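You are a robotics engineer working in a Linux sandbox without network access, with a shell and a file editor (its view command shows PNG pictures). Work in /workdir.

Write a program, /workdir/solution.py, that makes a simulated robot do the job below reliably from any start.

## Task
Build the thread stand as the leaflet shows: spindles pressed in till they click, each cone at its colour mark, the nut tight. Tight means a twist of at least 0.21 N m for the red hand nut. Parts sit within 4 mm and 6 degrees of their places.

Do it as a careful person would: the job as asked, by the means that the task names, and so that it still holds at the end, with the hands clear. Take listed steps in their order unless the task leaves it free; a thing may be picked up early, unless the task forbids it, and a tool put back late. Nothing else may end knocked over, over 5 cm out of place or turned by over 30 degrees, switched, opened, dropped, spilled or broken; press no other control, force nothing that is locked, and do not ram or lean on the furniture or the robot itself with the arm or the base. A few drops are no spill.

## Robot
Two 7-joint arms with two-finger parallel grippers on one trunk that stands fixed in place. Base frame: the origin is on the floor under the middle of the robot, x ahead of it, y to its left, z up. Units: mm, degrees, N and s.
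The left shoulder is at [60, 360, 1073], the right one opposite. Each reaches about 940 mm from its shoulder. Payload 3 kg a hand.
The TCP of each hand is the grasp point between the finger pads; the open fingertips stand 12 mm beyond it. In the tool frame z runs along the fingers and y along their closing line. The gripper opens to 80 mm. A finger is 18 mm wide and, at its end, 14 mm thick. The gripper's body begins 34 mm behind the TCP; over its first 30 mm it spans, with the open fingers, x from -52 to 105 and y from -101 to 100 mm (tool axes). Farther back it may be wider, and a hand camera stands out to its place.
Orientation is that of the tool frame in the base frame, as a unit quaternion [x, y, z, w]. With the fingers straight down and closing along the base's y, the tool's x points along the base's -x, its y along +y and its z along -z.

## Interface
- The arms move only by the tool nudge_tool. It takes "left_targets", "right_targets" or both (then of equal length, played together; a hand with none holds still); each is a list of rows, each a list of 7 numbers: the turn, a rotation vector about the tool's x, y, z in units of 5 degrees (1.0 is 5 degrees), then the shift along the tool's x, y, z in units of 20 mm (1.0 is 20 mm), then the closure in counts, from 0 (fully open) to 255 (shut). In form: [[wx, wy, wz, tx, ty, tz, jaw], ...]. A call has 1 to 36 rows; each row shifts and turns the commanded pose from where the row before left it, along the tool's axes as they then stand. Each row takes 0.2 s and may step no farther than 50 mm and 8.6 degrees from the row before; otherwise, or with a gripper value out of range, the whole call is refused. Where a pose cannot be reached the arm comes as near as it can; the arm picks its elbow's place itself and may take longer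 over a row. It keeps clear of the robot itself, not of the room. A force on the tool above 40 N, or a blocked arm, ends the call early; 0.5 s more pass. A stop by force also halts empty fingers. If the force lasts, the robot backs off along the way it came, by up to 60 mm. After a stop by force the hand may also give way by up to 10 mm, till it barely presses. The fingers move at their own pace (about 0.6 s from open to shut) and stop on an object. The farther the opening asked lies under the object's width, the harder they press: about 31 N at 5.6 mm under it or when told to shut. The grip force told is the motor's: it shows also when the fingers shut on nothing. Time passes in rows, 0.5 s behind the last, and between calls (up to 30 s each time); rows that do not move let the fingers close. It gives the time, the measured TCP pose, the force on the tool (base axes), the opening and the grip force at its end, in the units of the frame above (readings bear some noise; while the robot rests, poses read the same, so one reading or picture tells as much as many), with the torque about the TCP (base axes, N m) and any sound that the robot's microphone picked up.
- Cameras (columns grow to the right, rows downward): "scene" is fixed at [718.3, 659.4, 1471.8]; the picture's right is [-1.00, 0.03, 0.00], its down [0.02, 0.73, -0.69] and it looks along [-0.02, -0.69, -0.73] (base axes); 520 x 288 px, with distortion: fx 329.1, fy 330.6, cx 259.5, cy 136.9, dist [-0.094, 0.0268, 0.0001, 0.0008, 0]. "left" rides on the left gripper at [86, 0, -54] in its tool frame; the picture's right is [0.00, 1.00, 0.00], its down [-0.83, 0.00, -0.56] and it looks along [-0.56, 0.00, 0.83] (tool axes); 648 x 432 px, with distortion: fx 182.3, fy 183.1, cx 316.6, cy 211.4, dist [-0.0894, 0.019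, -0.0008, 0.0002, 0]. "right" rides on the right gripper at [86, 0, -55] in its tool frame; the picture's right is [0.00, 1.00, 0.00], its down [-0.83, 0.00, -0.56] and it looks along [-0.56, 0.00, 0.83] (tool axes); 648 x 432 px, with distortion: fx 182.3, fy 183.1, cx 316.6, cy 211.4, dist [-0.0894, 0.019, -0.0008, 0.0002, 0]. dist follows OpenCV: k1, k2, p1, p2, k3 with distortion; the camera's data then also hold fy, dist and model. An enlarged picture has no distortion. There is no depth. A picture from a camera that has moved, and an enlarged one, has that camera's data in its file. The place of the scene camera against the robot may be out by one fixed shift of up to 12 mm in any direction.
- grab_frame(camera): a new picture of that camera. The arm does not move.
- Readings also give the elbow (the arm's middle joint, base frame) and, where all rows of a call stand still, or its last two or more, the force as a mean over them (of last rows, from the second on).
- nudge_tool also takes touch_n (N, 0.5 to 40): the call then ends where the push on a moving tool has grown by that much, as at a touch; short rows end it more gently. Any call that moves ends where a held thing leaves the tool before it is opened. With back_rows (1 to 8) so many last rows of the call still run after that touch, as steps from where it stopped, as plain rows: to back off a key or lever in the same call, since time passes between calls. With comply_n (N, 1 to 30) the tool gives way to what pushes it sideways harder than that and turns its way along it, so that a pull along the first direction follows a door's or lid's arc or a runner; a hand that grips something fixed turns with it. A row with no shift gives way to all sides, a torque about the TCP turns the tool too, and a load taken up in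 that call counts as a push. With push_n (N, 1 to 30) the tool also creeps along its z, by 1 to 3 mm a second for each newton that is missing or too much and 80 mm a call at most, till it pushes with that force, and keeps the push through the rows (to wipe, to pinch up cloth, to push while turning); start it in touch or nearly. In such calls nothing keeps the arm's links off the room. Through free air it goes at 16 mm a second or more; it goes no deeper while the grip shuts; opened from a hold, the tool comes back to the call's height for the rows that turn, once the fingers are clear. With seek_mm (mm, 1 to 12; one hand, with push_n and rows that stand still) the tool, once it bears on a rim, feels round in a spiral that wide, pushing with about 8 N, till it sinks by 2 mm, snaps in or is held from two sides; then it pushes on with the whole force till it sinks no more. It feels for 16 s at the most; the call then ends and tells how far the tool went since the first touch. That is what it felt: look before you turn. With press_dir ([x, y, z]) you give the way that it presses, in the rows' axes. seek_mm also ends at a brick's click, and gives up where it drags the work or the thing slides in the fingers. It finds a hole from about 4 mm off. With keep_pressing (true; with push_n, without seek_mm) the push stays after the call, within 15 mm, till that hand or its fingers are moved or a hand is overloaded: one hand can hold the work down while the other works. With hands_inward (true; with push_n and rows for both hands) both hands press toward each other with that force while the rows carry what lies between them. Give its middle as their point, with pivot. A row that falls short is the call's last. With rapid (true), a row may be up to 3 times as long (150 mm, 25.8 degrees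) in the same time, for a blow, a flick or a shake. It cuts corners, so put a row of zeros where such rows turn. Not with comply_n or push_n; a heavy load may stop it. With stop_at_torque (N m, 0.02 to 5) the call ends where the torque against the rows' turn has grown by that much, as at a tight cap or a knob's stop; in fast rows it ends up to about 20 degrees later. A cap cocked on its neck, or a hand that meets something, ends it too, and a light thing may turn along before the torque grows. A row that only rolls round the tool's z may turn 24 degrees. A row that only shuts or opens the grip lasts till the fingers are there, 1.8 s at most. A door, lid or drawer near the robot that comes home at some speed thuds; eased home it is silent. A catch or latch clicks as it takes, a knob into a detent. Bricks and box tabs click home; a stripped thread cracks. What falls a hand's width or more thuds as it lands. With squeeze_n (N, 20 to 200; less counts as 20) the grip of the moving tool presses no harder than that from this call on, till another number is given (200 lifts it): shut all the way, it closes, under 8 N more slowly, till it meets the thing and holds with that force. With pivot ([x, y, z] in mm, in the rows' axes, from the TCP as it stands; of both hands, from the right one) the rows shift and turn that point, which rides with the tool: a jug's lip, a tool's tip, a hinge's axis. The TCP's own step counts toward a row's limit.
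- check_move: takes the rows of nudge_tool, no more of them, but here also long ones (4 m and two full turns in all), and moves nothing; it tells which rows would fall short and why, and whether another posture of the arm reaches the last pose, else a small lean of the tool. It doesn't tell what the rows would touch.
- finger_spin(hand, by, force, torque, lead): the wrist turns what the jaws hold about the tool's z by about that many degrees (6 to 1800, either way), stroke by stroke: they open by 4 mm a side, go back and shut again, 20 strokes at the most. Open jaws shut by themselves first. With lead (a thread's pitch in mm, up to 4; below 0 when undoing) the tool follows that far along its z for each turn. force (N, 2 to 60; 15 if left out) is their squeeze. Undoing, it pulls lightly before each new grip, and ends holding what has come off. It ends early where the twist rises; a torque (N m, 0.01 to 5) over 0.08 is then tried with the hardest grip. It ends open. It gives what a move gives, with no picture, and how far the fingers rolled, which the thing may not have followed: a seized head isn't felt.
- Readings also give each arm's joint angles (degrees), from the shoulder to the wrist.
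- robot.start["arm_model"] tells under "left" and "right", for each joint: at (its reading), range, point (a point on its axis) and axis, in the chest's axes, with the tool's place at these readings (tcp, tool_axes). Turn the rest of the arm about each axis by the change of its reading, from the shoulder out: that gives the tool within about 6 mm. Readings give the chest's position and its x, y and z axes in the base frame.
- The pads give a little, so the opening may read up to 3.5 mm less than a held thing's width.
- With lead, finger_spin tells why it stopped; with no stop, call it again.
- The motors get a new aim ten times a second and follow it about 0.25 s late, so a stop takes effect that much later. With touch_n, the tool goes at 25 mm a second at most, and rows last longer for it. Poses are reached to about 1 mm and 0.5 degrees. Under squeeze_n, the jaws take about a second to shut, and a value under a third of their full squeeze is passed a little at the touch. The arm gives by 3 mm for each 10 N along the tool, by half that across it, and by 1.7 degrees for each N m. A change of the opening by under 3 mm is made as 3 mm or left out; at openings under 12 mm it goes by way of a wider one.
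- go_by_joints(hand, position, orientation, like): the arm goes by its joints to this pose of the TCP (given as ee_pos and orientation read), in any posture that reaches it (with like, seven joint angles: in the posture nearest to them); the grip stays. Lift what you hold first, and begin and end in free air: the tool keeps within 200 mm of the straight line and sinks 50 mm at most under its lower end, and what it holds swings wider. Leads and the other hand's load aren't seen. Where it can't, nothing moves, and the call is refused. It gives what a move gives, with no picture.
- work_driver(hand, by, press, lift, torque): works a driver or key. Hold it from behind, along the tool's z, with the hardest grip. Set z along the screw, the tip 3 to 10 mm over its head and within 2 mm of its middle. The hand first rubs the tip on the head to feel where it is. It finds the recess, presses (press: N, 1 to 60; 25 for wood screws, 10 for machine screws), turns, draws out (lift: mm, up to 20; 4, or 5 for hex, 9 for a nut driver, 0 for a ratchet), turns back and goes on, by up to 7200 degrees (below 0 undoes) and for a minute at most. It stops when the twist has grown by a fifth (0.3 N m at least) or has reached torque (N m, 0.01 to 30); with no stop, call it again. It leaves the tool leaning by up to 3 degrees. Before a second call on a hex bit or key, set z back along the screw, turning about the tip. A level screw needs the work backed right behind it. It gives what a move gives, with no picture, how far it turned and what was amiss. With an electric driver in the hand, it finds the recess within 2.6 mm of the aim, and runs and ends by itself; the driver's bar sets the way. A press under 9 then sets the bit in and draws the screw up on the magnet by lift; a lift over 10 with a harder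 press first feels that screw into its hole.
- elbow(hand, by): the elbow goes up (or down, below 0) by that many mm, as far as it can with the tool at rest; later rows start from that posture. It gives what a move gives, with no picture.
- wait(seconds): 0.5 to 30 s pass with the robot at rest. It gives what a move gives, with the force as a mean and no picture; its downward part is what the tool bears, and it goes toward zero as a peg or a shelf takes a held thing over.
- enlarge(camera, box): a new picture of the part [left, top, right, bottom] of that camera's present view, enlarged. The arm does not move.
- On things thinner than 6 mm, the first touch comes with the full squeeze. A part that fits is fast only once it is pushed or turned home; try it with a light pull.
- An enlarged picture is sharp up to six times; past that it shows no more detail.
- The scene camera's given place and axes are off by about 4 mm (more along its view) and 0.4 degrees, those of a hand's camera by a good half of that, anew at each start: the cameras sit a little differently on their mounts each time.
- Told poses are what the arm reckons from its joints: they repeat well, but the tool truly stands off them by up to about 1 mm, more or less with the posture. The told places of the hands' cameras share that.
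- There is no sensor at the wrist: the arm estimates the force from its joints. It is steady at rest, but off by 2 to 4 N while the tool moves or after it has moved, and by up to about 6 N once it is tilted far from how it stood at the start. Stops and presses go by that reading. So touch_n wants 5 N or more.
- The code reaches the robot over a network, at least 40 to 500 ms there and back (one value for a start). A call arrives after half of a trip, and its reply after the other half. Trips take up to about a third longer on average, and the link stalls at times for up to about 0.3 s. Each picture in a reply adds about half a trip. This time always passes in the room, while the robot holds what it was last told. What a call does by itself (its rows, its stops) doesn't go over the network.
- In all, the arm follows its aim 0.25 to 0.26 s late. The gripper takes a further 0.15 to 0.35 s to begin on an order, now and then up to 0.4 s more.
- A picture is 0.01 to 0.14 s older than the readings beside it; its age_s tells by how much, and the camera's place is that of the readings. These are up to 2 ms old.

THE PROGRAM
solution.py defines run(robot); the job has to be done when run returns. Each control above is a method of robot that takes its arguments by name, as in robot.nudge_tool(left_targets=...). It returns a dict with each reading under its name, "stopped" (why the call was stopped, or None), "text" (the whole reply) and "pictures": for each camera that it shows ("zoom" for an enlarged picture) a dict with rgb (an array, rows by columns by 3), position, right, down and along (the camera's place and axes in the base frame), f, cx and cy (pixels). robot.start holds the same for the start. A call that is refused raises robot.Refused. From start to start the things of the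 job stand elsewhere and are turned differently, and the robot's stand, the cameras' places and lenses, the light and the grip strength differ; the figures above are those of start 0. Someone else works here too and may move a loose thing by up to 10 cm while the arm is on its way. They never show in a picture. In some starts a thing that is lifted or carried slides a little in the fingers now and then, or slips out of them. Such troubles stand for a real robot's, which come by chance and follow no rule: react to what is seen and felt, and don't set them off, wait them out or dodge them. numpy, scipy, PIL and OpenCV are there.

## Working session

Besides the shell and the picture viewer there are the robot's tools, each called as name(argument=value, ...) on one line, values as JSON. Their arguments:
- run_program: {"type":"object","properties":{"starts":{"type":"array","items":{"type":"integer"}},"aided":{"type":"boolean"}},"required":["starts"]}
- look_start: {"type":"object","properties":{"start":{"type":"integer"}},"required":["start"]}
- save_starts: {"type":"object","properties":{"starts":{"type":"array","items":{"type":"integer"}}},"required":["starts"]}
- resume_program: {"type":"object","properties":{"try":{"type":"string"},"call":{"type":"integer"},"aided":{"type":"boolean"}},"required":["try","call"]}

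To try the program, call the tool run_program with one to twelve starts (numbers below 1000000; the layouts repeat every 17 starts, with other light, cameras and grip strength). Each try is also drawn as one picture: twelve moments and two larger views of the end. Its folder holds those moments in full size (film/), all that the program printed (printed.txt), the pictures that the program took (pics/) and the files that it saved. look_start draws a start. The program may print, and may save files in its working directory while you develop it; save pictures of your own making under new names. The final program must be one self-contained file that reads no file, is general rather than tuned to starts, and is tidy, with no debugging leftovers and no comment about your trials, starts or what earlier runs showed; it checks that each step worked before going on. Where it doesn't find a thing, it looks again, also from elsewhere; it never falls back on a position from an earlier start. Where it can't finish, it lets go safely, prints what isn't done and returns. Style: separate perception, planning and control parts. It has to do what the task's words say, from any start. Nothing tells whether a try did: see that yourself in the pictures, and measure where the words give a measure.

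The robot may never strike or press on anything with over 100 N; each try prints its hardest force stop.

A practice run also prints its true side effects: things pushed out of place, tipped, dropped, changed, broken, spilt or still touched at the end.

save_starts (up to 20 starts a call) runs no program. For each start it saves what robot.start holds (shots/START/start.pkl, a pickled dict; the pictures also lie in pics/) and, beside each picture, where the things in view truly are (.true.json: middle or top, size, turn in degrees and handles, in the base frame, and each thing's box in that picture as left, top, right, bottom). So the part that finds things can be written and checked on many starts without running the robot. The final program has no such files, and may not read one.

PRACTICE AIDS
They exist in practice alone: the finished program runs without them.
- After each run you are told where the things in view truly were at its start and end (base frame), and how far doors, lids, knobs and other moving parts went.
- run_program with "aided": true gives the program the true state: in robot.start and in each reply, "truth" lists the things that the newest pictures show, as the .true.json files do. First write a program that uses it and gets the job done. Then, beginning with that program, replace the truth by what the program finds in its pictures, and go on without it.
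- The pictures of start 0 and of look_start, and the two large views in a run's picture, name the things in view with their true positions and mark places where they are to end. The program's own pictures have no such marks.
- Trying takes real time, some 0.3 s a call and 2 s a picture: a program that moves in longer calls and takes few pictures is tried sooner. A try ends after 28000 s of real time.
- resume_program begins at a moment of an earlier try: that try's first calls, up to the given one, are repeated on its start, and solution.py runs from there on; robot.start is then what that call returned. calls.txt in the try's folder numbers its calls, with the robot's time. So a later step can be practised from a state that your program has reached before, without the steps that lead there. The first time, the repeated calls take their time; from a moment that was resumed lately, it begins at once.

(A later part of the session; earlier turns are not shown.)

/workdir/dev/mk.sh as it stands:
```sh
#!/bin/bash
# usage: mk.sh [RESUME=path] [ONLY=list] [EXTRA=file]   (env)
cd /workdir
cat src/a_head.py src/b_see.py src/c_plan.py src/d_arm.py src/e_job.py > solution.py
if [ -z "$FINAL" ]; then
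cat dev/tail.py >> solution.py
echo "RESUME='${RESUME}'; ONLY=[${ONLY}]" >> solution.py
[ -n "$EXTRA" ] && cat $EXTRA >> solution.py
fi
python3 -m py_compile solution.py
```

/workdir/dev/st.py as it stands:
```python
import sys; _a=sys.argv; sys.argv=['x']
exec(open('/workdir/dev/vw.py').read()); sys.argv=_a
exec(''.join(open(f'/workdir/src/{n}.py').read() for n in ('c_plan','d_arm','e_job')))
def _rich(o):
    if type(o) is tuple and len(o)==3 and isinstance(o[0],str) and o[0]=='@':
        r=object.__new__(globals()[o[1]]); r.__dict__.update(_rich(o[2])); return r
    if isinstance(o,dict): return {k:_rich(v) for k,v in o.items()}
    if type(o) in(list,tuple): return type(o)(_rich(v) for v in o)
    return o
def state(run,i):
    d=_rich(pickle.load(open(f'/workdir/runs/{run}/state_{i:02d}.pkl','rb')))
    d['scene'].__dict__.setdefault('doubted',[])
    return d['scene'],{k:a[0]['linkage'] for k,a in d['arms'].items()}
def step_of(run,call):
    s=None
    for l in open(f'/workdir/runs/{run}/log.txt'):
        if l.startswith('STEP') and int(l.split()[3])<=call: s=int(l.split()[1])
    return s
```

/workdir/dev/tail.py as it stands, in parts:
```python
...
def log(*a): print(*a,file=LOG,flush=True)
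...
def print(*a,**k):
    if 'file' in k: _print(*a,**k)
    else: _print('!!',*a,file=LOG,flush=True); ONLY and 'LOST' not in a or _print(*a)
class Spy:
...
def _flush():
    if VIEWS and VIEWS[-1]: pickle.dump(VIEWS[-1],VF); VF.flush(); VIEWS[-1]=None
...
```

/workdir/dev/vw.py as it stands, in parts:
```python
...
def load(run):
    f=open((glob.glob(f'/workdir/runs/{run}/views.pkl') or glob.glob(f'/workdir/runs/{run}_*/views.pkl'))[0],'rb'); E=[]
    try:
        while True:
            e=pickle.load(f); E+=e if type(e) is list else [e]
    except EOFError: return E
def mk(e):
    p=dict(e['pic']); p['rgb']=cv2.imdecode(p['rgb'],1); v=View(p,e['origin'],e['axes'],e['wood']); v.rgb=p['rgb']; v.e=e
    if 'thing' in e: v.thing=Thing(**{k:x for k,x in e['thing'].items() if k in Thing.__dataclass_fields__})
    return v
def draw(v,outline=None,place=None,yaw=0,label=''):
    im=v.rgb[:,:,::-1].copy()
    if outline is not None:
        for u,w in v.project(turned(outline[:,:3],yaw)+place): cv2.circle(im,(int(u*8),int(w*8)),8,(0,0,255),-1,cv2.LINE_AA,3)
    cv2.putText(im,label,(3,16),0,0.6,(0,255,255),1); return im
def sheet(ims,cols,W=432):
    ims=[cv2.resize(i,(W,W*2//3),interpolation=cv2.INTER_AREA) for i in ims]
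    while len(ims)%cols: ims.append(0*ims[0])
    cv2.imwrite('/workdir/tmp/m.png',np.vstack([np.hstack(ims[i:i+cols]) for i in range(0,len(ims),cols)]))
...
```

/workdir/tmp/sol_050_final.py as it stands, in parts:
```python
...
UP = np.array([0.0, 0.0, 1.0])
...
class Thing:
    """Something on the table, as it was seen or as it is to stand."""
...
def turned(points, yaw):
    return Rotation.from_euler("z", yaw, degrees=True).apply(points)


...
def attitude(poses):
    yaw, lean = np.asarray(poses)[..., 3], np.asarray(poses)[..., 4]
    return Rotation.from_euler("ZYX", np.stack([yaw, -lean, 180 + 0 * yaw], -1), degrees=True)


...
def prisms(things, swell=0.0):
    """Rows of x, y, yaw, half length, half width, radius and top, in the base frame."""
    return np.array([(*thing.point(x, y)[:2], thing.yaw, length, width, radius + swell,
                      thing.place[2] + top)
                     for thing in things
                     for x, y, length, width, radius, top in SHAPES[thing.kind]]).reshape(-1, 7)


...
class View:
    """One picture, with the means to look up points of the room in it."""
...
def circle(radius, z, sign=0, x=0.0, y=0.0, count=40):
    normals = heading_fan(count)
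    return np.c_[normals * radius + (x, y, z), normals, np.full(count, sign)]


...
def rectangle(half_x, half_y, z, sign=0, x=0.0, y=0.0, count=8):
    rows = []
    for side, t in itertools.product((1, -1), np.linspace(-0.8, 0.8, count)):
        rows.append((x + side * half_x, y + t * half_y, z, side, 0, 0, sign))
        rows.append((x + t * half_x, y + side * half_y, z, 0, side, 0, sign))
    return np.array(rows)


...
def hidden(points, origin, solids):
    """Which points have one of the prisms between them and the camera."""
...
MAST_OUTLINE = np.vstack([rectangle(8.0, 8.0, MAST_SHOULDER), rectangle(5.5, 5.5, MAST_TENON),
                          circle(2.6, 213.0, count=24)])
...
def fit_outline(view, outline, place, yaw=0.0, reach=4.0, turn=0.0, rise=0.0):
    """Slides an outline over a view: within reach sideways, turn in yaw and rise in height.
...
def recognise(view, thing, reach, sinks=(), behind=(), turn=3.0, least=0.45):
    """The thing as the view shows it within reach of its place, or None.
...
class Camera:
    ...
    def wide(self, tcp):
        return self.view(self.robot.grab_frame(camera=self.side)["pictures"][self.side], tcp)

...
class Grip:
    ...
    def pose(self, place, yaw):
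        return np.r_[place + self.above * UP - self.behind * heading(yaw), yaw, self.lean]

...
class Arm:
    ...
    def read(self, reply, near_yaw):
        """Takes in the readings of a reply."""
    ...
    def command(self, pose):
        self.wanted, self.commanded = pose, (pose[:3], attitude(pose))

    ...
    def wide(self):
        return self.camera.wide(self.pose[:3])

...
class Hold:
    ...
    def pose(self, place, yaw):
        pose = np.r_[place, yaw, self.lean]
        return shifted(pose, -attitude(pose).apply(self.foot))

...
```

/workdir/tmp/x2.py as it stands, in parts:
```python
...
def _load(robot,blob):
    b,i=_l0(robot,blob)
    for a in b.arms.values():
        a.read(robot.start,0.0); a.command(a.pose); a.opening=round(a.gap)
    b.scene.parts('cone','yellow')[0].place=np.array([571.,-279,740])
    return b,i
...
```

View /workdir/tmp/m.png

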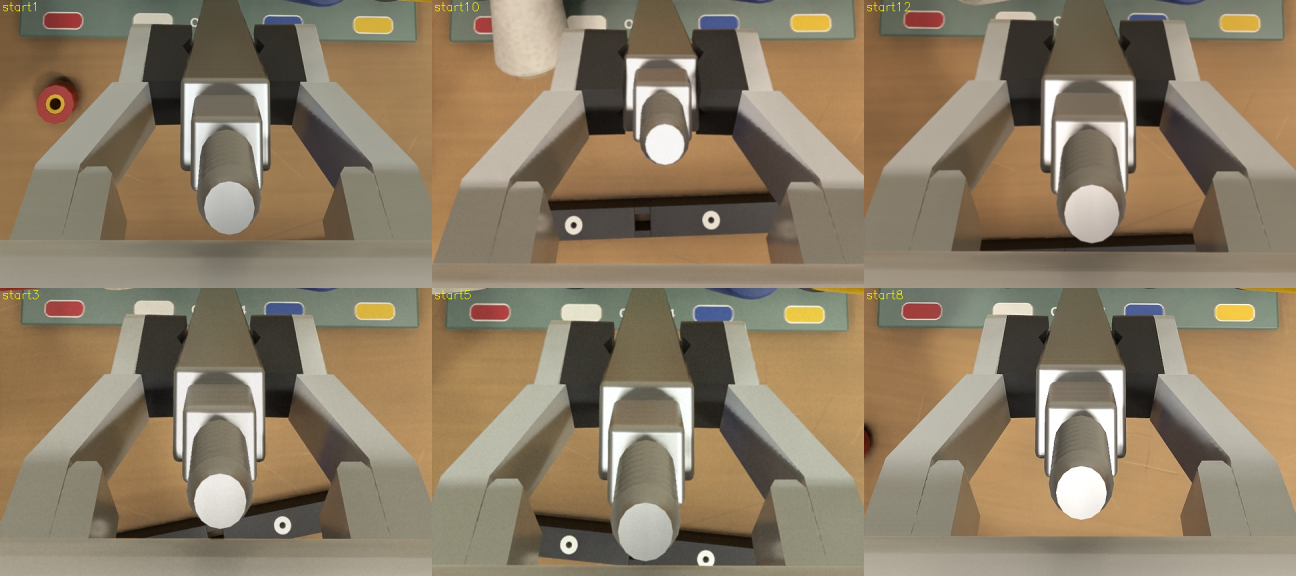

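```bash
cd /workdir; cat > tmp/q13.py <<'EOF'
exec(open('/workdir/dev/st.py').read())
import json
cv2.setNumThreads(1)
H=pickle.load(open('/workdir/tmp/heldmast.pkl','rb'))
d=_rich(pickle.load(open('/workdir/runs/051_start106/state_16.pkl','rb'))); c=d['arms']['right'][1]
def pic106(n):
    p=json.load(open(f'/workdir/runs/050_start106/pics/{n}_zoom.json')); p['rgb']=cv2.imread(f'/workdir/runs/050_start106/pics/{n}_zoom.png')[:,:,::-1]
    tool=attitude((0,0,0,0,40)).as_matrix(); v=View(p,tool@c['place'],c['axes']@tool.T,c['wood']); v.rgb=p['rgb']; return v
def pitched(v,a):
    R=Rotation.from_euler('y',-a,degrees=True); w=copy.copy(v); w.origin,w.axes=R.apply(v.origin),R.apply(v.axes); return w
def fit(v,a,place,reach,rise):
    w=pitched(v,a); t=Thing('mast',place); o=MAST_OUTLINE[~hidden(place+MAST_OUTLINE[:,:3],w.origin,prisms([t]))]
    p,_,q=fit_outline(w,o,place,0,reach,0,rise); return q,a,p
def scan(v,place):
    r=[fit(v,a,place-s*UP,6,7) for a in range(-20,21,4) for s in (0,12,24)]
    best=max(r,key=lambda x:x[0]); prof=[round(max(x[0] for x in r if x[1]==a),2) for a in range(-20,21,4)]
    R=lambda a: Rotation.from_euler('y',-a,degrees=True)
    top=best[2]+200*UP
    r2=[fit(v,best[1]+da,R(da).apply(top)-200*UP,1.5,3) for da in np.arange(-4,4.1,0.5)]
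    return max(r2,key=lambda x:x[0]),prof,[round(x[0],2) for x in r2]
if __name__=='__main__':
    ims=[]
    for n in (473,474,491,492,521,522):
        t=time.time(); v=pic106(n); b,prof,p2=scan(v,np.array([0,0,-168.])); print(n,b,prof,p2,round(time.time()-t,1)); ims.append(draw(pitched(v,b[1]),MAST_OUTLINE,b[2],0,str(n)))
    sheet(ims,3)
    for r,i,h,e,e2 in H[::4]:
        v=mk(e); b,prof,p2=scan(v,v.thing.place); print(r,h.split('frame')[1].split('model')[0],h.split()[-1],b,prof)
EOF
timeout 550 python3 tmp/q13.py
```

```text
473 (0.41850185564718023, np.float64(-18.0), array([  19.23,   -2.69, -157.3 ])) [0.45, 0.48, 0.43, 0.41, 0.43, 0.44, 0.44, 0.45, 0.43, 0.46, 0.45] [0.4, 0.4, 0.4, 0.41, 0.42, 0.42, 0.41, 0.41, 0.42, 0.42, 0.41, 0.4, 0.41, 0.39, 0.38, 0.38, 0.37] 2.6
474 (0.8232304599157846, np.float64(-16.0), array([  -5.05,   -0.59, -196.19])) [0.82, 0.82, 0.81, 0.81, 0.6, 0.56, 0.78, 0.57, 0.57, 0.56, 0.49] [0.82, 0.82, 0.82, 0.82, 0.82, 0.82, 0.82, 0.82, 0.82, 0.82, 0.82, 0.82, 0.82, 0.82, 0.82, 0.82, 0.82] 0.6
491 (0.43974972891949304, np.float64(-15.5), array([  13.11,    0.2 , -177.65])) [0.45, 0.45, 0.46, 0.45, 0.43, 0.43, 0.43, 0.44, 0.45, 0.43, 0.43] [0.44, 0.44, 0.43, 0.43, 0.43, 0.43, 0.43, 0.43, 0.43, 0.44, 0.44, 0.44, 0.43, 0.43, 0.43, 0.43, 0.43] 2.2
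492 (0.827026962389732, np.float64(-16.0), array([ -12.48,   -0.03, -203.41])) [0.83, 0.83, 0.59, 0.54, 0.76, 0.8, 0.53, 0.72, 0.56, 0.47, 0.54] [0.82, 0.82, 0.82, 0.82, 0.82, 0.82, 0.82, 0.82, 0.82, 0.82, 0.82, 0.82, 0.82, 0.83, 0.83, 0.83, 0.83] 0.7
521 (0.4539276603744037, np.float64(-24.0), array([  15.49,    0.25, -180.84])) [0.47, 0.46, 0.44, 0.45, 0.43, 0.44, 0.44, 0.46, 0.43, 0.44, 0.45] [0.45, 0.45, 0.45, 0.45, 0.45, 0.45, 0.45, 0.45, 0.45, 0.45, 0.42, 0.42, 0.42, 0.43, 0.43, 0.43, 0.43] 2.3
522 (0.7952659779908684, np.float64(-8.5), array([  -5.14,   -0.13, -192.46])) [0.64, 0.73, 0.75, 0.78, 0.76, 0.54, 0.7, 0.56, 0.51, 0.45, 0.47] [0.79, 0.79, 0.79, 0.76, 0.76, 0.78, 0.77, 0.8, 0.79, 0.77, 0.77, 0.77, 0.78, 0.77, 0.79, 0.79, 0.77] 0.8
032_start1  [ -0.1  -0.1 -60.5]  0 (0.7753042446140315, np.float64(-6.0), array([   1.43,    0.23, -168.47])) [0.65, 0.54, 0.68, 0.75, 0.76, 0.63, 0.54, 0.51, 0.5, 0.52, 0.4]
032_start5  [  0.    0.1 -60.6]  0 (0.6597375755408885, np.float64(-12.5), array([   3.95,    0.28, -169.86])) [0.69, 0.75, 0.66, 0.73, 0.69, 0.73, 0.65, 0.54, 0.54, 0.53, 0.42]
033_start36  [ -0.7  -0.3 -60.8]  0 (0.7604045972867054, np.float64(-4.5), array([   1.99,   -0.04, -166.25])) [0.69, 0.64, 0.66, 0.74, 0.77, 0.67, 0.61, 0.52, 0.49, 0.55, 0.4]
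033_start40  [ -0.1  -0.2 -60. ]  0 (0.7494826033103271, np.float64(-4.0), array([   1.82,    0.  , -166.98])) [0.63, 0.66, 0.66, 0.74, 0.74, 0.63, 0.58, 0.58, 0.52, 0.54, 0.41]
033_start44  [  0.8  -0.5 -60.4]  0 (0.6302191911287893, np.float64(-5.0), array([   2.05,    0.22, -168.59])) [0.59, 0.55, 0.63, 0.63, 0.64, 0.61, 0.56, 0.52, 0.57, 0.53, 0.46]
034_start48  [  1.1  -0.5 -60.6]  0 (0.7355569222448088, np.float64(-4.5), array([   2.63,   -0.03, -167.32])) [0.65, 0.52, 0.65, 0.7, 0.74, 0.7, 0.57, 0.49, 0.47, 0.5, 0.36]
034_start59  [  0.9   0.  -56.1]  0 (0.738178185986422, np.float64(-4.0), array([   3.03,    0.01, -162.14])) [0.71, 0.62, 0.65, 0.7, 0.75, 0.7, 0.58, 0.49, 0.49, 0.5, 0.38]
035_start54  [  0.1  -0.2 -60.9]  0 (0.6340529595765688, np.float64(-5.5), array([   1.61,   -0.24, -169.95])) [0.64, 0.66, 0.67, 0.75, 0.73, 0.67, 0.57, 0.51, 0.5, 0.54, 0.38]
035_start65  [  0.4   0.7 -60.6]  0 (0.6210564444305261, np.float64(-7.0), array([   1.12,   -0.13, -173.19])) [0.6, 0.67, 0.69, 0.75, 0.65, 0.65, 0.58, 0.54, 0.52, 0.54, 0.44]
038_start68  [  1.    0.5 -60.5]  0 (0.7512421227816803, np.float64(-7.5), array([   1.41,   -0.28, -172.72])) [0.61, 0.57, 0.68, 0.76, 0.78, 0.69, 0.56, 0.51, 0.48, 0.52, 0.39]
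038_start74  [ -1.2   1.3 -61. ]  0 (0.7269674922239819, np.float64(-5.5), array([   1.71,    0.3 , -168.2 ])) [0.61, 0.54, 0.62, 0.7, 0.73, 0.67, 0.55, 0.5, 0.46, 0.52, 0.38]
038_start79  [  0.1  -0.3 -59.6]  0 (0.6268539676413908, np.float64(0.0), array([  -0.75,   -0.36, -168.33])) [0.58, 0.62, 0.63, 0.63, 0.65, 0.61, 0.54, 0.48, 0.47, 0.51, 0.38]
042_start83  [  1.4  -0.6 -60.4]  0 (0.652511819648987, np.float64(-7.0), array([   2.46,   -0.36, -169.93])) [0.67, 0.6, 0.68, 0.74, 0.74, 0.68, 0.58, 0.54, 0.52, 0.53, 0.47]
042_start88  [  0.5  -0.1 -60. ]  0 (0.6035766141651374, np.float64(-5.0), array([   2.1 ,    0.24, -167.71])) [0.62, 0.63, 0.66, 0.69, 0.61, 0.6, 0.51, 0.48, 0.48, 0.49, 0.38]
048_start203  [  0.1   0.5 -60.5]  0 (0.6510588289959749, np.float64(-5.0), array([   2.12,   -0.07, -166.21])) [0.66, 0.55, 0.69, 0.74, 0.64, 0.65, 0.54, 0.52, 0.5, 0.53, 0.4]
048_start237  [  0.6   0.8 -59.8]  0 (0.7433080510532311, np.float64(-5.0), array([   2.81,    0.16, -165.84])) [0.65, 0.64, 0.64, 0.67, 0.76, 0.61, 0.53, 0.52, 0.51, 0.52, 0.41]
048_start279  [ -0.5   0.1 -60.7]  0 (0.7542444317125534, np.float64(-4.0), array([   1.88,   -0.18, -166.06])) [0.69, 0.61, 0.63, 0.69, 0.76, 0.71, 0.59, 0.49, 0.46, 0.46, 0.37]
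051_start106  [  2.3  -0.6 -61. ]  0 (0.7209953431813666, np.float64(-7.0), array([   2.83,   -0.39, -169.8 ])) [0.64, 0.55, 0.66, 0.71, 0.76, 0.69, 0.57, 0.51, 0.48, 0.49, 0.46]
```

View /workdir/tmp/m.png

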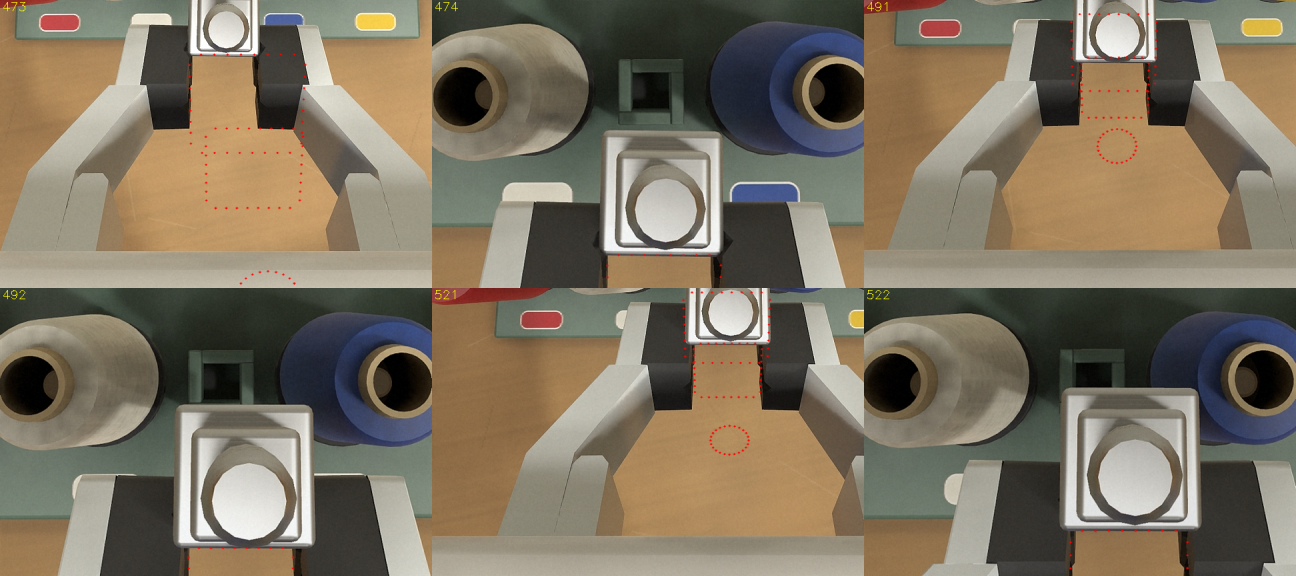

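```bash
cd /workdir; cat > dev/x_106.py <<'EOF'
def run(robot):
    robot=Spy(robot); b,_=_load(robot,open('/workdir/runs/051_start106/state_16.pkl','rb').read())
    for a in b.arms.values(): a.read(robot.start,0.0); a.command(a.pose)
    arm=b.arms['right']; arm.opening=0.0
    log('pose',arm.pose,arm.gap,arm.force,robot.start['text'][-300:])
    arm.wide(); robot.grab_frame(camera='scene')
    arm.wide()
    for t in STATE['truth']:
        log(t['name'],t['centre'],t['yaw'],t['tilt'],t.get('foot_top_z'),'in hand',turned(t['centre']-arm.pose[:3],-arm.pose[3]))
        if 'mast' in t['name']: log(t)
    _flush()
EOF
EXTRA=dev/x_106.py dev/mk.sh
```

```text
(no output)
```

resume_program(try="050_start106", call=418, aided=true)

```text
start 106: the program ran to its end; ended at 937 s after 3 calls; force stops 0; side effects: ts mast is still touched; picture: runs/052_start106/film.png
truly, at the start (base frame, mm): stand base middle [816.0, 12.0, 762.0], turned -101.0 degrees; black cone plate middle [647.0, -214.0, 745.0], turned -83.0 degrees; cone holder middle [653.0, 155.0, 757.0], turned -119.0 degrees; red thread cone middle [615.0, 288.0, 794.0], turned -127.0 degrees; black cone plate middle [561.0, -273.0, 745.0], turned -100.0 degrees; cone holder middle [652.0, 91.0, 757.0], turned -92.0 degrees; white thread cone middle [896.0, 255.0, 794.0], turned -89.0 degrees; black cone plate middle [729.0, -223.0, 745.0], turned -97.0 degrees; cone holder middle [636.0, -4.0, 757.0], turned -63.0 degrees; blue thread cone middle [807.0, 349.0, 794.0], turned -96.0 degrees; black cone plate middle [725.0, -339.0, 745.0], turned -73.0 degrees; cone holder middle [623.0, -97.0, 757.0], turned -110.0 degrees; yellow thread cone middle [732.0, 264.0, 794.0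], turned -70.0 degrees; square mast middle [811.0, -208.0, 851.0], turned -74.0 degrees; thread guide bar middle [563.0, -70.0, 746.0], turned -89.0 degrees; spindle middle [824.0, -252.0, 795.0], turned -74.0 degrees
truly, at the end (base frame, mm): stand base middle [816.0, 12.0, 762.0], turned -101.0 degrees; black cone plate middle [848.0, 132.0, 777.0], turned -54.0 degrees; cone holder middle [815.0, -40.0, 799.0], turned -144.0 degrees; red thread cone middle [844.0, 133.0, 836.0], turned -97.0 degrees; black cone plate middle [835.0, 62.0, 777.0], turned -61.0 degrees; cone holder middle [801.0, -112.0, 799.0], turned -138.0 degrees; white thread cone middle [836.0, 62.0, 836.0], turned -105.0 degrees; black cone plate middle [801.0, -112.0, 777.0], turned -116.0 degrees; cone holder middle [835.0, 62.0, 799.0], turned -42.0 degrees; blue thread cone middle [817.0, -40.0, 836.0], turned -122.0 degrees; black cone plate middle [815.0, -40.0, 777.0], turned -44.0 degrees; cone holder middle [846.0, 133.0, 799.0], turned -79.0 degrees; yellow thread cone middle [803.0, -112.0, 836.0], turned -84.0 degrees; square mast middle [809.0, 13.0, 912.0], turned -12.0 degrees; thread guide bar middle [563.0, -70.0, 746.0], turned -89.0 degrees; spindle middle [801.0, -112.0, 806.0], turned -119.0 degrees
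```

```bash
cd /workdir; FINAL=1 dev/mk.sh; md5sum solution.py; grep -vE "plate|holder" runs/052_start106/log.txt | cut -c1-420
```

```text
82759cfd84a09d67780fe24531e4859e  solution.py
pose [802.3  15.6 993.2 -10.9  39.8] 15.3 [-0.7  0.2 -1.3] .3
right_grasp_force: 36.2
right_joint angles: [24.6, 45.0, 7.3, 72.8, -49.0, 39.9, -108.4]
right_elbow: [311.0, -232.9, 1238.9]
right joints allow a turn about the tool's z of: [270.0, -100.0]
chest position: [0.3, -0.1, 1072.9]
chest axes: [[1.0, 0.0, -0.0001], [0.0, 1.0, 0.0], [0.0001, 0.0, 1.0]]
stand base [816.0, 12.0, 762.0] -101.0 0 [740.0, 784.0] in hand [  14.1   -0.9 -231.2]
red thread cone [844.0, 133.0, 836.0] -97.0 0 [782.0, 890.0] in hand [  18.8  123.2 -157.2]
white thread cone [836.0, 62.0, 836.0] -105.0 0 [782.0, 890.0] in hand [  24.3   51.9 -157.2]
blue thread cone [817.0, -40.0, 836.0] -122.0 0 [782.0, 890.0] in hand [  24.9  -51.8 -157.2]
yellow thread cone [803.0, -112.0, 836.0] -84.0 0 [782.0, 890.0] in hand [  24.8 -125.2 -157.2]
square mast [809.0, 13.0, 912.0] -12.0 6 [806.0, 1019.0] in hand [  7.1  -1.3 -81.2]
{'name': 'square mast', 'centre': [809.0, 13.0, 912.0], 'size': [16.0, 16.0, 213.0], 'yaw': -12.0, 'tilt': 6, 'foot_top_z': [806.0, 1019.0]}
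thread guide bar [563.0, -70.0, 746.0] -89.0 0 [740.0, 752.0] in hand [-218.8 -129.3 -247.2]
spindle [801.0, -112.0, 806.0] -119.0 1 [756.0, 856.0] in hand [  22.8 -125.5 -187.2]
```

```bash
cd /workdir; cat > tmp/q14.py <<'EOF'
__name__='x'
exec(open('/workdir/tmp/q13.py').read())
def Rr(a): return Rotation.from_euler('y',-a,degrees=True)
def scan2(v):
    r=[fit(v,a,Rr(a).apply((x,0,21-s))-189*UP,5,7) for a in (0,6,12) for x in (8,16) for s in (0,12,24,36)]
    best=max(r,key=lambda x:x[0]); top=best[2]+189*UP
    r2=[fit(v,best[1]+da,Rr(da).apply(top)-189*UP,1.5,3) for da in np.arange(-6,6.1,1)]
    b=max(r2,key=lambda x:x[0])
    return b,Rr(-b[1]).apply(b[2]),[round(x[0],2) for x in r2]
ims=[]
for n in (473,474,475,491,492,522):
    t=time.time(); v=pic106(n); b,foot,p2=scan2(v); print(n,b,foot,p2,round(time.time()-t,1)); ims.append(draw(pitched(v,b[1]),MAST_OUTLINE,b[2],0,str(n)))
sheet(ims,3,560)
EOF
timeout 550 python3 tmp/q14.py
```

```text
473 (0.5907890460044857, np.float64(2.0), array([   9.63,   -1.94, -210.  ])) [   2.3    -1.94 -210.21] [0.57, 0.58, 0.59, 0.57, 0.57, 0.56, 0.57, 0.59, 0.57, 0.58, 0.58, 0.57, 0.55] 1.1
474 (0.6207557444245847, np.float64(0.0), array([  14.71,    0.05, -189.46])) [  14.71    0.05 -189.46] [0.5, 0.54, 0.54, 0.55, 0.59, 0.59, 0.62, 0.59, 0.57, 0.56, 0.6, 0.53, 0.58] 1.1
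475 (0.6043057795888391, np.float64(0.0), array([  15.  ,   -0.08, -186.74])) [  15.     -0.08 -186.74] [0.6, 0.59, 0.56, 0.5, 0.5, 0.54, 0.52, 0.52, 0.53, 0.52, 0.51, 0.5, 0.48] 0.8
491 (0.6270141758988286, np.float64(8.0), array([  12.9 ,   -0.19, -179.39])) [ -12.19   -0.19 -179.43] [0.55, 0.57, 0.53, 0.57, 0.55, 0.54, 0.57, 0.6, 0.63, 0.58, 0.54, 0.54, 0.56] 1.0
492 (0.616938752129069, np.float64(6.0), array([  14.31,    0.04, -172.94])) [  -3.84    0.04 -173.49] [0.55, 0.56, 0.57, 0.59, 0.61, 0.56, 0.62, 0.51, 0.49, 0.53, 0.49, 0.48, 0.51] 1.2
522 (0.6291281456389288, np.float64(1.0), array([  15.76,    0.16, -176.98])) [  12.67    0.16 -177.23] [0.6, 0.63, 0.62, 0.61, 0.6, 0.61, 0.6, 0.62, 0.58, 0.53, 0.54, 0.54, 0.54] 1.2
```

View /workdir/tmp/m.png

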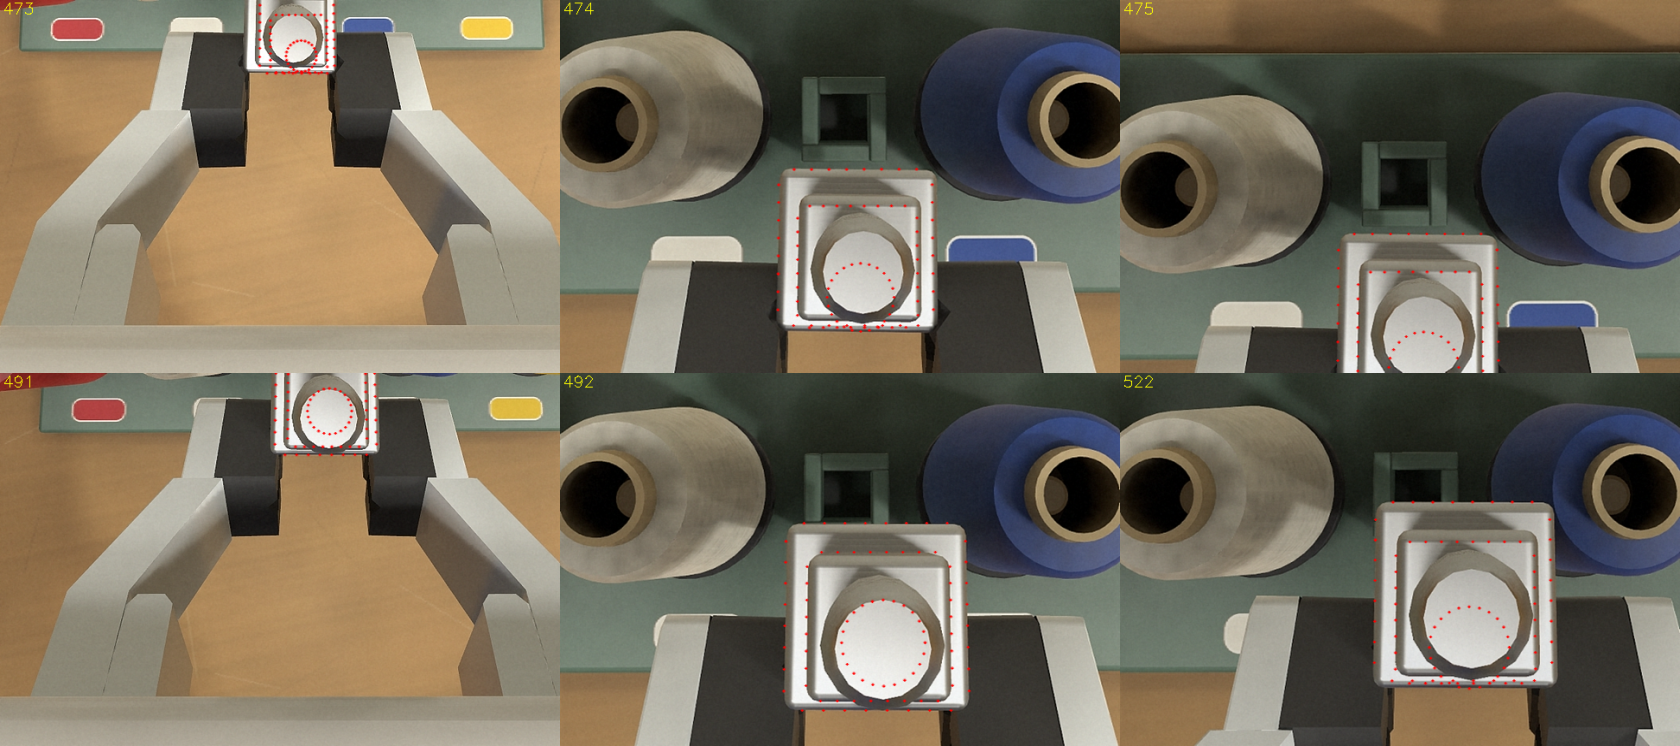

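```bash
cd /workdir; cat > tmp/q15.py <<'EOF'
__name__='x'
exec(open('/workdir/tmp/q13.py').read())
V=[(mk(e),0) for r,i,h,e,e2 in H[3::6] if h.split()[-1]=='0']
items=[]
for v,a in V:
    t=recognise(v,v.thing,8,(0,12,24,36))
    if t: items.append((v,t.place))
items+=[(pitched(pic106(474),6),Rotation.from_euler('y',-6,degrees=True).apply((-4,0,-187)))]*3
def outline(p,sign=0):
    return np.vstack([rectangle(p[0],p[0],p[1]),rectangle(p[2],p[2],p[3]),circle(p[4],213.0,sign,count=24)])
def score(p):
    qs=[]
    for k,(v,pl) in enumerate(items):
        o=outline(p); o=o[~hidden(pl+o[:,:3],v.origin,prisms([Thing('mast',pl)]))]
        qs.append(fit_outline(v,o,pl,0,1.0,0,2.0)[2])
    return np.mean(qs),qs[-1]
p=np.array([8,189,5.5,200,2.6]); best=score(p); print(len(items),best,flush=True)
for it in range(2):
    for k,vals in ((4,np.arange(2.6,3.5,0.1)),(2,np.arange(4.5,5.7,0.1)),(0,np.arange(7.2,8.2,0.1)),(3,np.arange(198,203.1,0.5)),(1,np.arange(186,192.1,0.5))):
        R=[(score(np.r_[p[:k],x,p[k+1:]]),x) for x in vals]; best,p[k]=max(R); print(k,p,np.round(best,3),[round(r[0][0],2) for r in R],flush=True)
EOF
timeout 570 python3 tmp/q15.py
```

```text
14 (np.float64(0.6640608809992311), 0.5967423807413084)
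4 [  8.  189.    5.5 200.    3. ] [0.72 0.68] [np.float64(0.66), np.float64(0.67), np.float64(0.69), np.float64(0.71), np.float64(0.72), np.float64(0.72), np.float64(0.71), np.float64(0.71), np.float64(0.71)]
2 [  8.  189.    5.4 200.    3. ] [0.72 0.69] [np.float64(0.64), np.float64(0.67), np.float64(0.68), np.float64(0.69), np.float64(0.71), np.float64(0.7), np.float64(0.67), np.float64(0.68), np.float64(0.7), np.float64(0.72), np.float64(0.72), np.float64(0.7), np.float64(0.67)]
0 [  7.9 189.    5.4 200.    3. ] [0.72 0.72] [np.float64(0.65), np.float64(0.67), np.float64(0.71), np.float64(0.71), np.float64(0.71), np.float64(0.7), np.float64(0.71), np.float64(0.72), np.float64(0.72), np.float64(0.7)]
3 [  7.9 189.    5.4 200.    3. ] [0.72 0.72] [np.float64(0.67), np.float64(0.67), np.float64(0.7), np.float64(0.72), np.float64(0.72), np.float64(0.72), np.float64(0.71), np.float64(0.7), np.float64(0.71), np.float64(0.69), np.float64(0.66)]
1 [  7.9 189.    5.4 200.    3. ] [0.72 0.72] [np.float64(0.68), np.float64(0.67), np.float64(0.67), np.float64(0.69), np.float64(0.69), np.float64(0.72), np.float64(0.72), np.float64(0.71), np.float64(0.7), np.float64(0.68), np.float64(0.67), np.float64(0.66), np.float64(0.65)]
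4 [  7.9 189.    5.4 200.    3. ] [0.72 0.72] [np.float64(0.67), np.float64(0.68), np.float64(0.7), np.float64(0.71), np.float64(0.72), np.float64(0.72), np.float64(0.72), np.float64(0.72), np.float64(0.71)]
2 [  7.9 189.    5.4 200.    3. ] [0.72 0.72] [np.float64(0.66), np.float64(0.68), np.float64(0.69), np.float64(0.7), np.float64(0.7), np.float64(0.69), np.float64(0.68), np.float64(0.7), np.float64(0.71), np.float64(0.72), np.float64(0.7), np.float64(0.69), np.float64(0.66)]
0 [  7.9 189.    5.4 200.    3. ] [0.72 0.72] [np.float64(0.65), np.float64(0.67), np.float64(0.71), np.float64(0.71), np.float64(0.71), np.float64(0.7), np.float64(0.71), np.float64(0.72), np.float64(0.72), np.float64(0.7)]
3 [  7.9 189.    5.4 200.    3. ] [0.72 0.72] [np.float64(0.67), np.float64(0.67), np.float64(0.7), np.float64(0.72), np.float64(0.72), np.float64(0.72), np.float64(0.71), np.float64(0.7), np.float64(0.71), np.float64(0.69), np.float64(0.66)]
1 [  7.9 189.    5.4 200.    3. ] [0.72 0.72] [np.float64(0.68), np.float64(0.67), np.float64(0.67), np.float64(0.69), np.float64(0.69), np.float64(0.72), np.float64(0.72), np.float64(0.71), np.float64(0.7), np.float64(0.68), np.float64(0.67), np.float64(0.66), np.float64(0.65)]
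```

```bash
cd /workdir; cat > tmp/q16.py <<'EOF'
__name__='x'
exec(open('/workdir/tmp/q13.py').read())
MAST_OUTLINE=np.vstack([rectangle(7.9,7.9,189),rectangle(5.4,5.4,200),circle(3.05,213.0,count=24)])
STUD=circle(3.05,213.0,-1,count=24)
def Rr(a): return Rotation.from_euler('y',-a,degrees=True)
def scan2(v,xs):
    r=[fit(v,a,Rr(a).apply((x,0,21-s))-189*UP,5,7) for a in (-6,0,6,12) for x in xs for s in (0,12,24,36)]
    best=max(r,key=lambda x:x[0]); top=best[2]+189*UP
    r2=[fit(v,best[1]+da,Rr(da).apply(top)-189*UP,1.0,2) for da in np.arange(-5,5.1,1)]
    b=max(r2,key=lambda x:x[0])
    w=pitched(v,b[1]); stud,_,q=fit_outline(w,STUD,b[2],0,3.0); a2=b[1]+np.degrees((stud[0]-b[2][0])/20)
    return b,Rr(-b[1]).apply(b[2]),[round(x[0],2) for x in r2],round(a2,1),round(q,2)
ims=[]
for n in (474,492,522):
    t=time.time(); v=pic106(n); b,*rest=scan2(v,(8,16)); print(n,round(b[0],2),b[1],*rest,round(time.time()-t,1)); ims.append(draw(pitched(v,b[1]),MAST_OUTLINE,b[2],0,str(n)))
for r,i,h,e,e2 in H[::5]:
    v=mk(e); b,*rest=scan2(v,(0,8)); print(r,h.split()[-1],round(b[0],2),b[1],*rest)
    if len(ims)<6: ims.append(draw(pitched(v,b[1]),MAST_OUTLINE,b[2],0,r))
sheet(ims,3,560)
EOF
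timeout 550 python3 tmp/q16.py
```

```text
474 0.74 5.0 [  -1.37   -0.09 -185.53] [0.6, 0.61, 0.65, 0.67, 0.74, 0.7, 0.62, 0.6, 0.55, 0.55, 0.53] 5.1 0.72 1.2
492 0.75 5.0 [  -0.52    0.05 -173.7 ] [0.59, 0.64, 0.66, 0.7, 0.75, 0.68, 0.62, 0.62, 0.55, 0.54, 0.5] 5.0 0.65 1.2
522 0.76 6.0 [  -3.46    0.05 -173.32] [0.58, 0.61, 0.62, 0.64, 0.71, 0.76, 0.71, 0.62, 0.61, 0.58, 0.55] 6.0 0.62 1.2
032_start1 0 0.79 -5.0 [  16.13    0.24 -166.47] [0.79, 0.73, 0.68, 0.67, 0.73, 0.73, 0.7, 0.69, 0.66, 0.62, 0.59] -5.0 0.0
032_start8 0 0.73 0.0 [  -1.76   -0.11 -171.62] [0.68, 0.65, 0.7, 0.7, 0.7, 0.73, 0.72, 0.7, 0.68, 0.61, 0.58] 0.3 0.73
033_start38 0 0.73 -6.0 [  18.97   -0.15 -167.63] [0.64, 0.64, 0.68, 0.71, 0.72, 0.73, 0.72, 0.71, 0.71, 0.69, 0.69] -6.0 0.0
033_start43 0 0.78 -4.0 [  13.99    0.06 -165.54] [0.68, 0.68, 0.71, 0.73, 0.74, 0.76, 0.75, 0.78, 0.72, 0.69, 0.72] -4.0 0.0
034_start48 0 0.73 -6.0 [  20.37   -0.32 -167.84] [0.64, 0.65, 0.65, 0.68, 0.72, 0.73, 0.7, 0.67, 0.65, 0.67, 0.69] -6.0 0.0
035_start51 0 0.72 -8.0 [  26.54    0.05 -169.28] [0.65, 0.66, 0.67, 0.72, 0.68, 0.67, 0.66, 0.65, 0.67, 0.67, 0.7] -8.0 0.0
035_start59 0 0.76 -4.0 [  13.24    0.17 -165.3 ] [0.68, 0.66, 0.7, 0.72, 0.73, 0.75, 0.75, 0.76, 0.75, 0.74, 0.75] -4.0 0.0
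036_start65 0 0.76 2.0 [  -7.78    0.05 -180.24] [0.55, 0.58, 0.6, 0.67, 0.7, 0.73, 0.75, 0.76, 0.7, 0.67, 0.58] 2.1 0.68
038_start74 0 0.73 -5.0 [  16.39   -0.15 -166.9 ] [0.73, 0.67, 0.64, 0.66, 0.69, 0.72, 0.72, 0.71, 0.71, 0.67, 0.58] -5.0 0.0
042_start80 0 0.71 1.0 [  -4.98    0.11 -169.82] [0.67, 0.64, 0.62, 0.69, 0.66, 0.7, 0.71, 0.68, 0.67, 0.59, 0.57] 1.1 0.76
042_start86 0 0.77 -6.0 [  19.04   -0.32 -168.21] [0.67, 0.68, 0.72, 0.75, 0.76, 0.77, 0.76, 0.75, 0.74, 0.72, 0.73] -6.0 0.0
042_start91 0 0.74 -5.0 [  16.99    0.08 -166.4 ] [0.74, 0.7, 0.71, 0.68, 0.68, 0.7, 0.68, 0.69, 0.64, 0.6, 0.58] -5.0 0.0
048_start237 0 0.73 -5.0 [  16.8    -0.13 -166.41] [0.73, 0.7, 0.69, 0.63, 0.7, 0.72, 0.69, 0.71, 0.69, 0.59, 0.6] -5.0 0.0
048_start288 0 0.74 0.0 [   0.83   -0.05 -166.33] [0.62, 0.6, 0.65, 0.67, 0.71, 0.74, 0.74, 0.73, 0.72, 0.68, 0.57] 0.1 0.81
```

View /workdir/tmp/m.png

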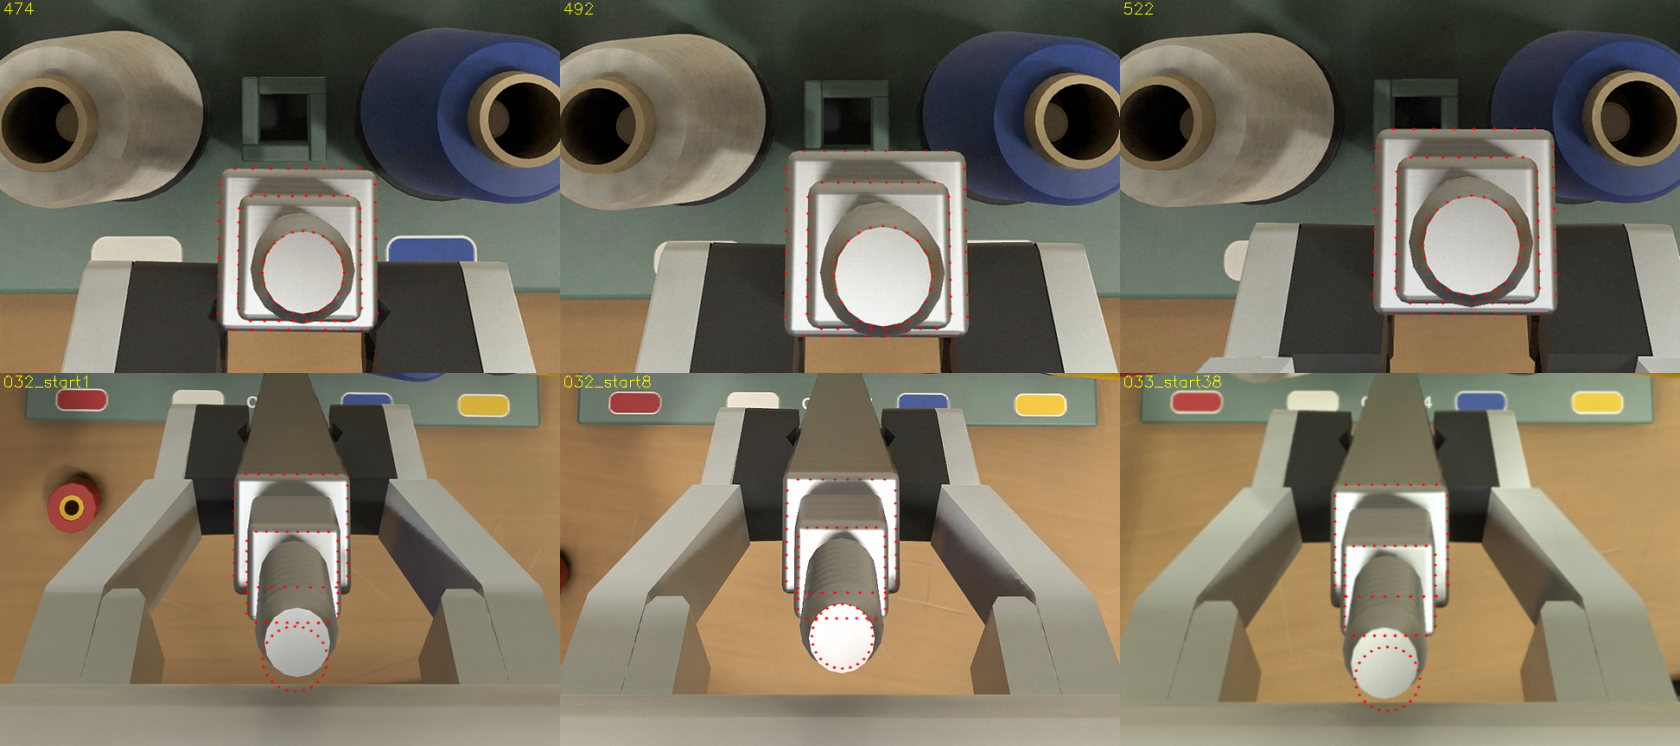

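```bash
cd /workdir; md5sum solution.py tmp/sol_050_final.py; wc -l solution.py src/*.py; ls runs | tail -8; cat dev/mk.sh; cat dev/x_106.py
```

```text
82759cfd84a09d67780fe24531e4859e  solution.py
82759cfd84a09d67780fe24531e4859e  tmp/sol_050_final.py
  2084 solution.py
   167 src/a_head.py
   564 src/b_see.py
   641 src/c_plan.py
   149 src/d_arm.py
   563 src/e_job.py
  4168 total
050_start106
050_start107
050_start108
050_start109
050_start110
050_start111
051_start106
052_start106
#!/bin/bash
# usage: mk.sh [RESUME=path] [ONLY=list] [EXTRA=file]   (env)
cd /workdir
cat src/a_head.py src/b_see.py src/c_plan.py src/d_arm.py src/e_job.py > solution.py
if [ -z "$FINAL" ]; then
cat dev/tail.py >> solution.py
echo "RESUME='${RESUME}'; ONLY=[${ONLY}]" >> solution.py
[ -n "$EXTRA" ] && cat $EXTRA >> solution.py
fi
python3 -m py_compile solution.py
def run(robot):
    robot=Spy(robot); b,_=_load(robot,open('/workdir/runs/051_start106/state_16.pkl','rb').read())
    for a in b.arms.values(): a.read(robot.start,0.0); a.command(a.pose)
    arm=b.arms['right']; arm.opening=0.0
    log('pose',arm.pose,arm.gap,arm.force,robot.start['text'][-300:])
    arm.wide(); robot.grab_frame(camera='scene')
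    arm.wide()
    for t in STATE['truth']:
        log(t['name'],t['centre'],t['yaw'],t['tilt'],t.get('foot_top_z'),'in hand',turned(t['centre']-arm.pose[:3],-arm.pose[3]))
        if 'mast' in t['name']: log(t)
    _flush()
```

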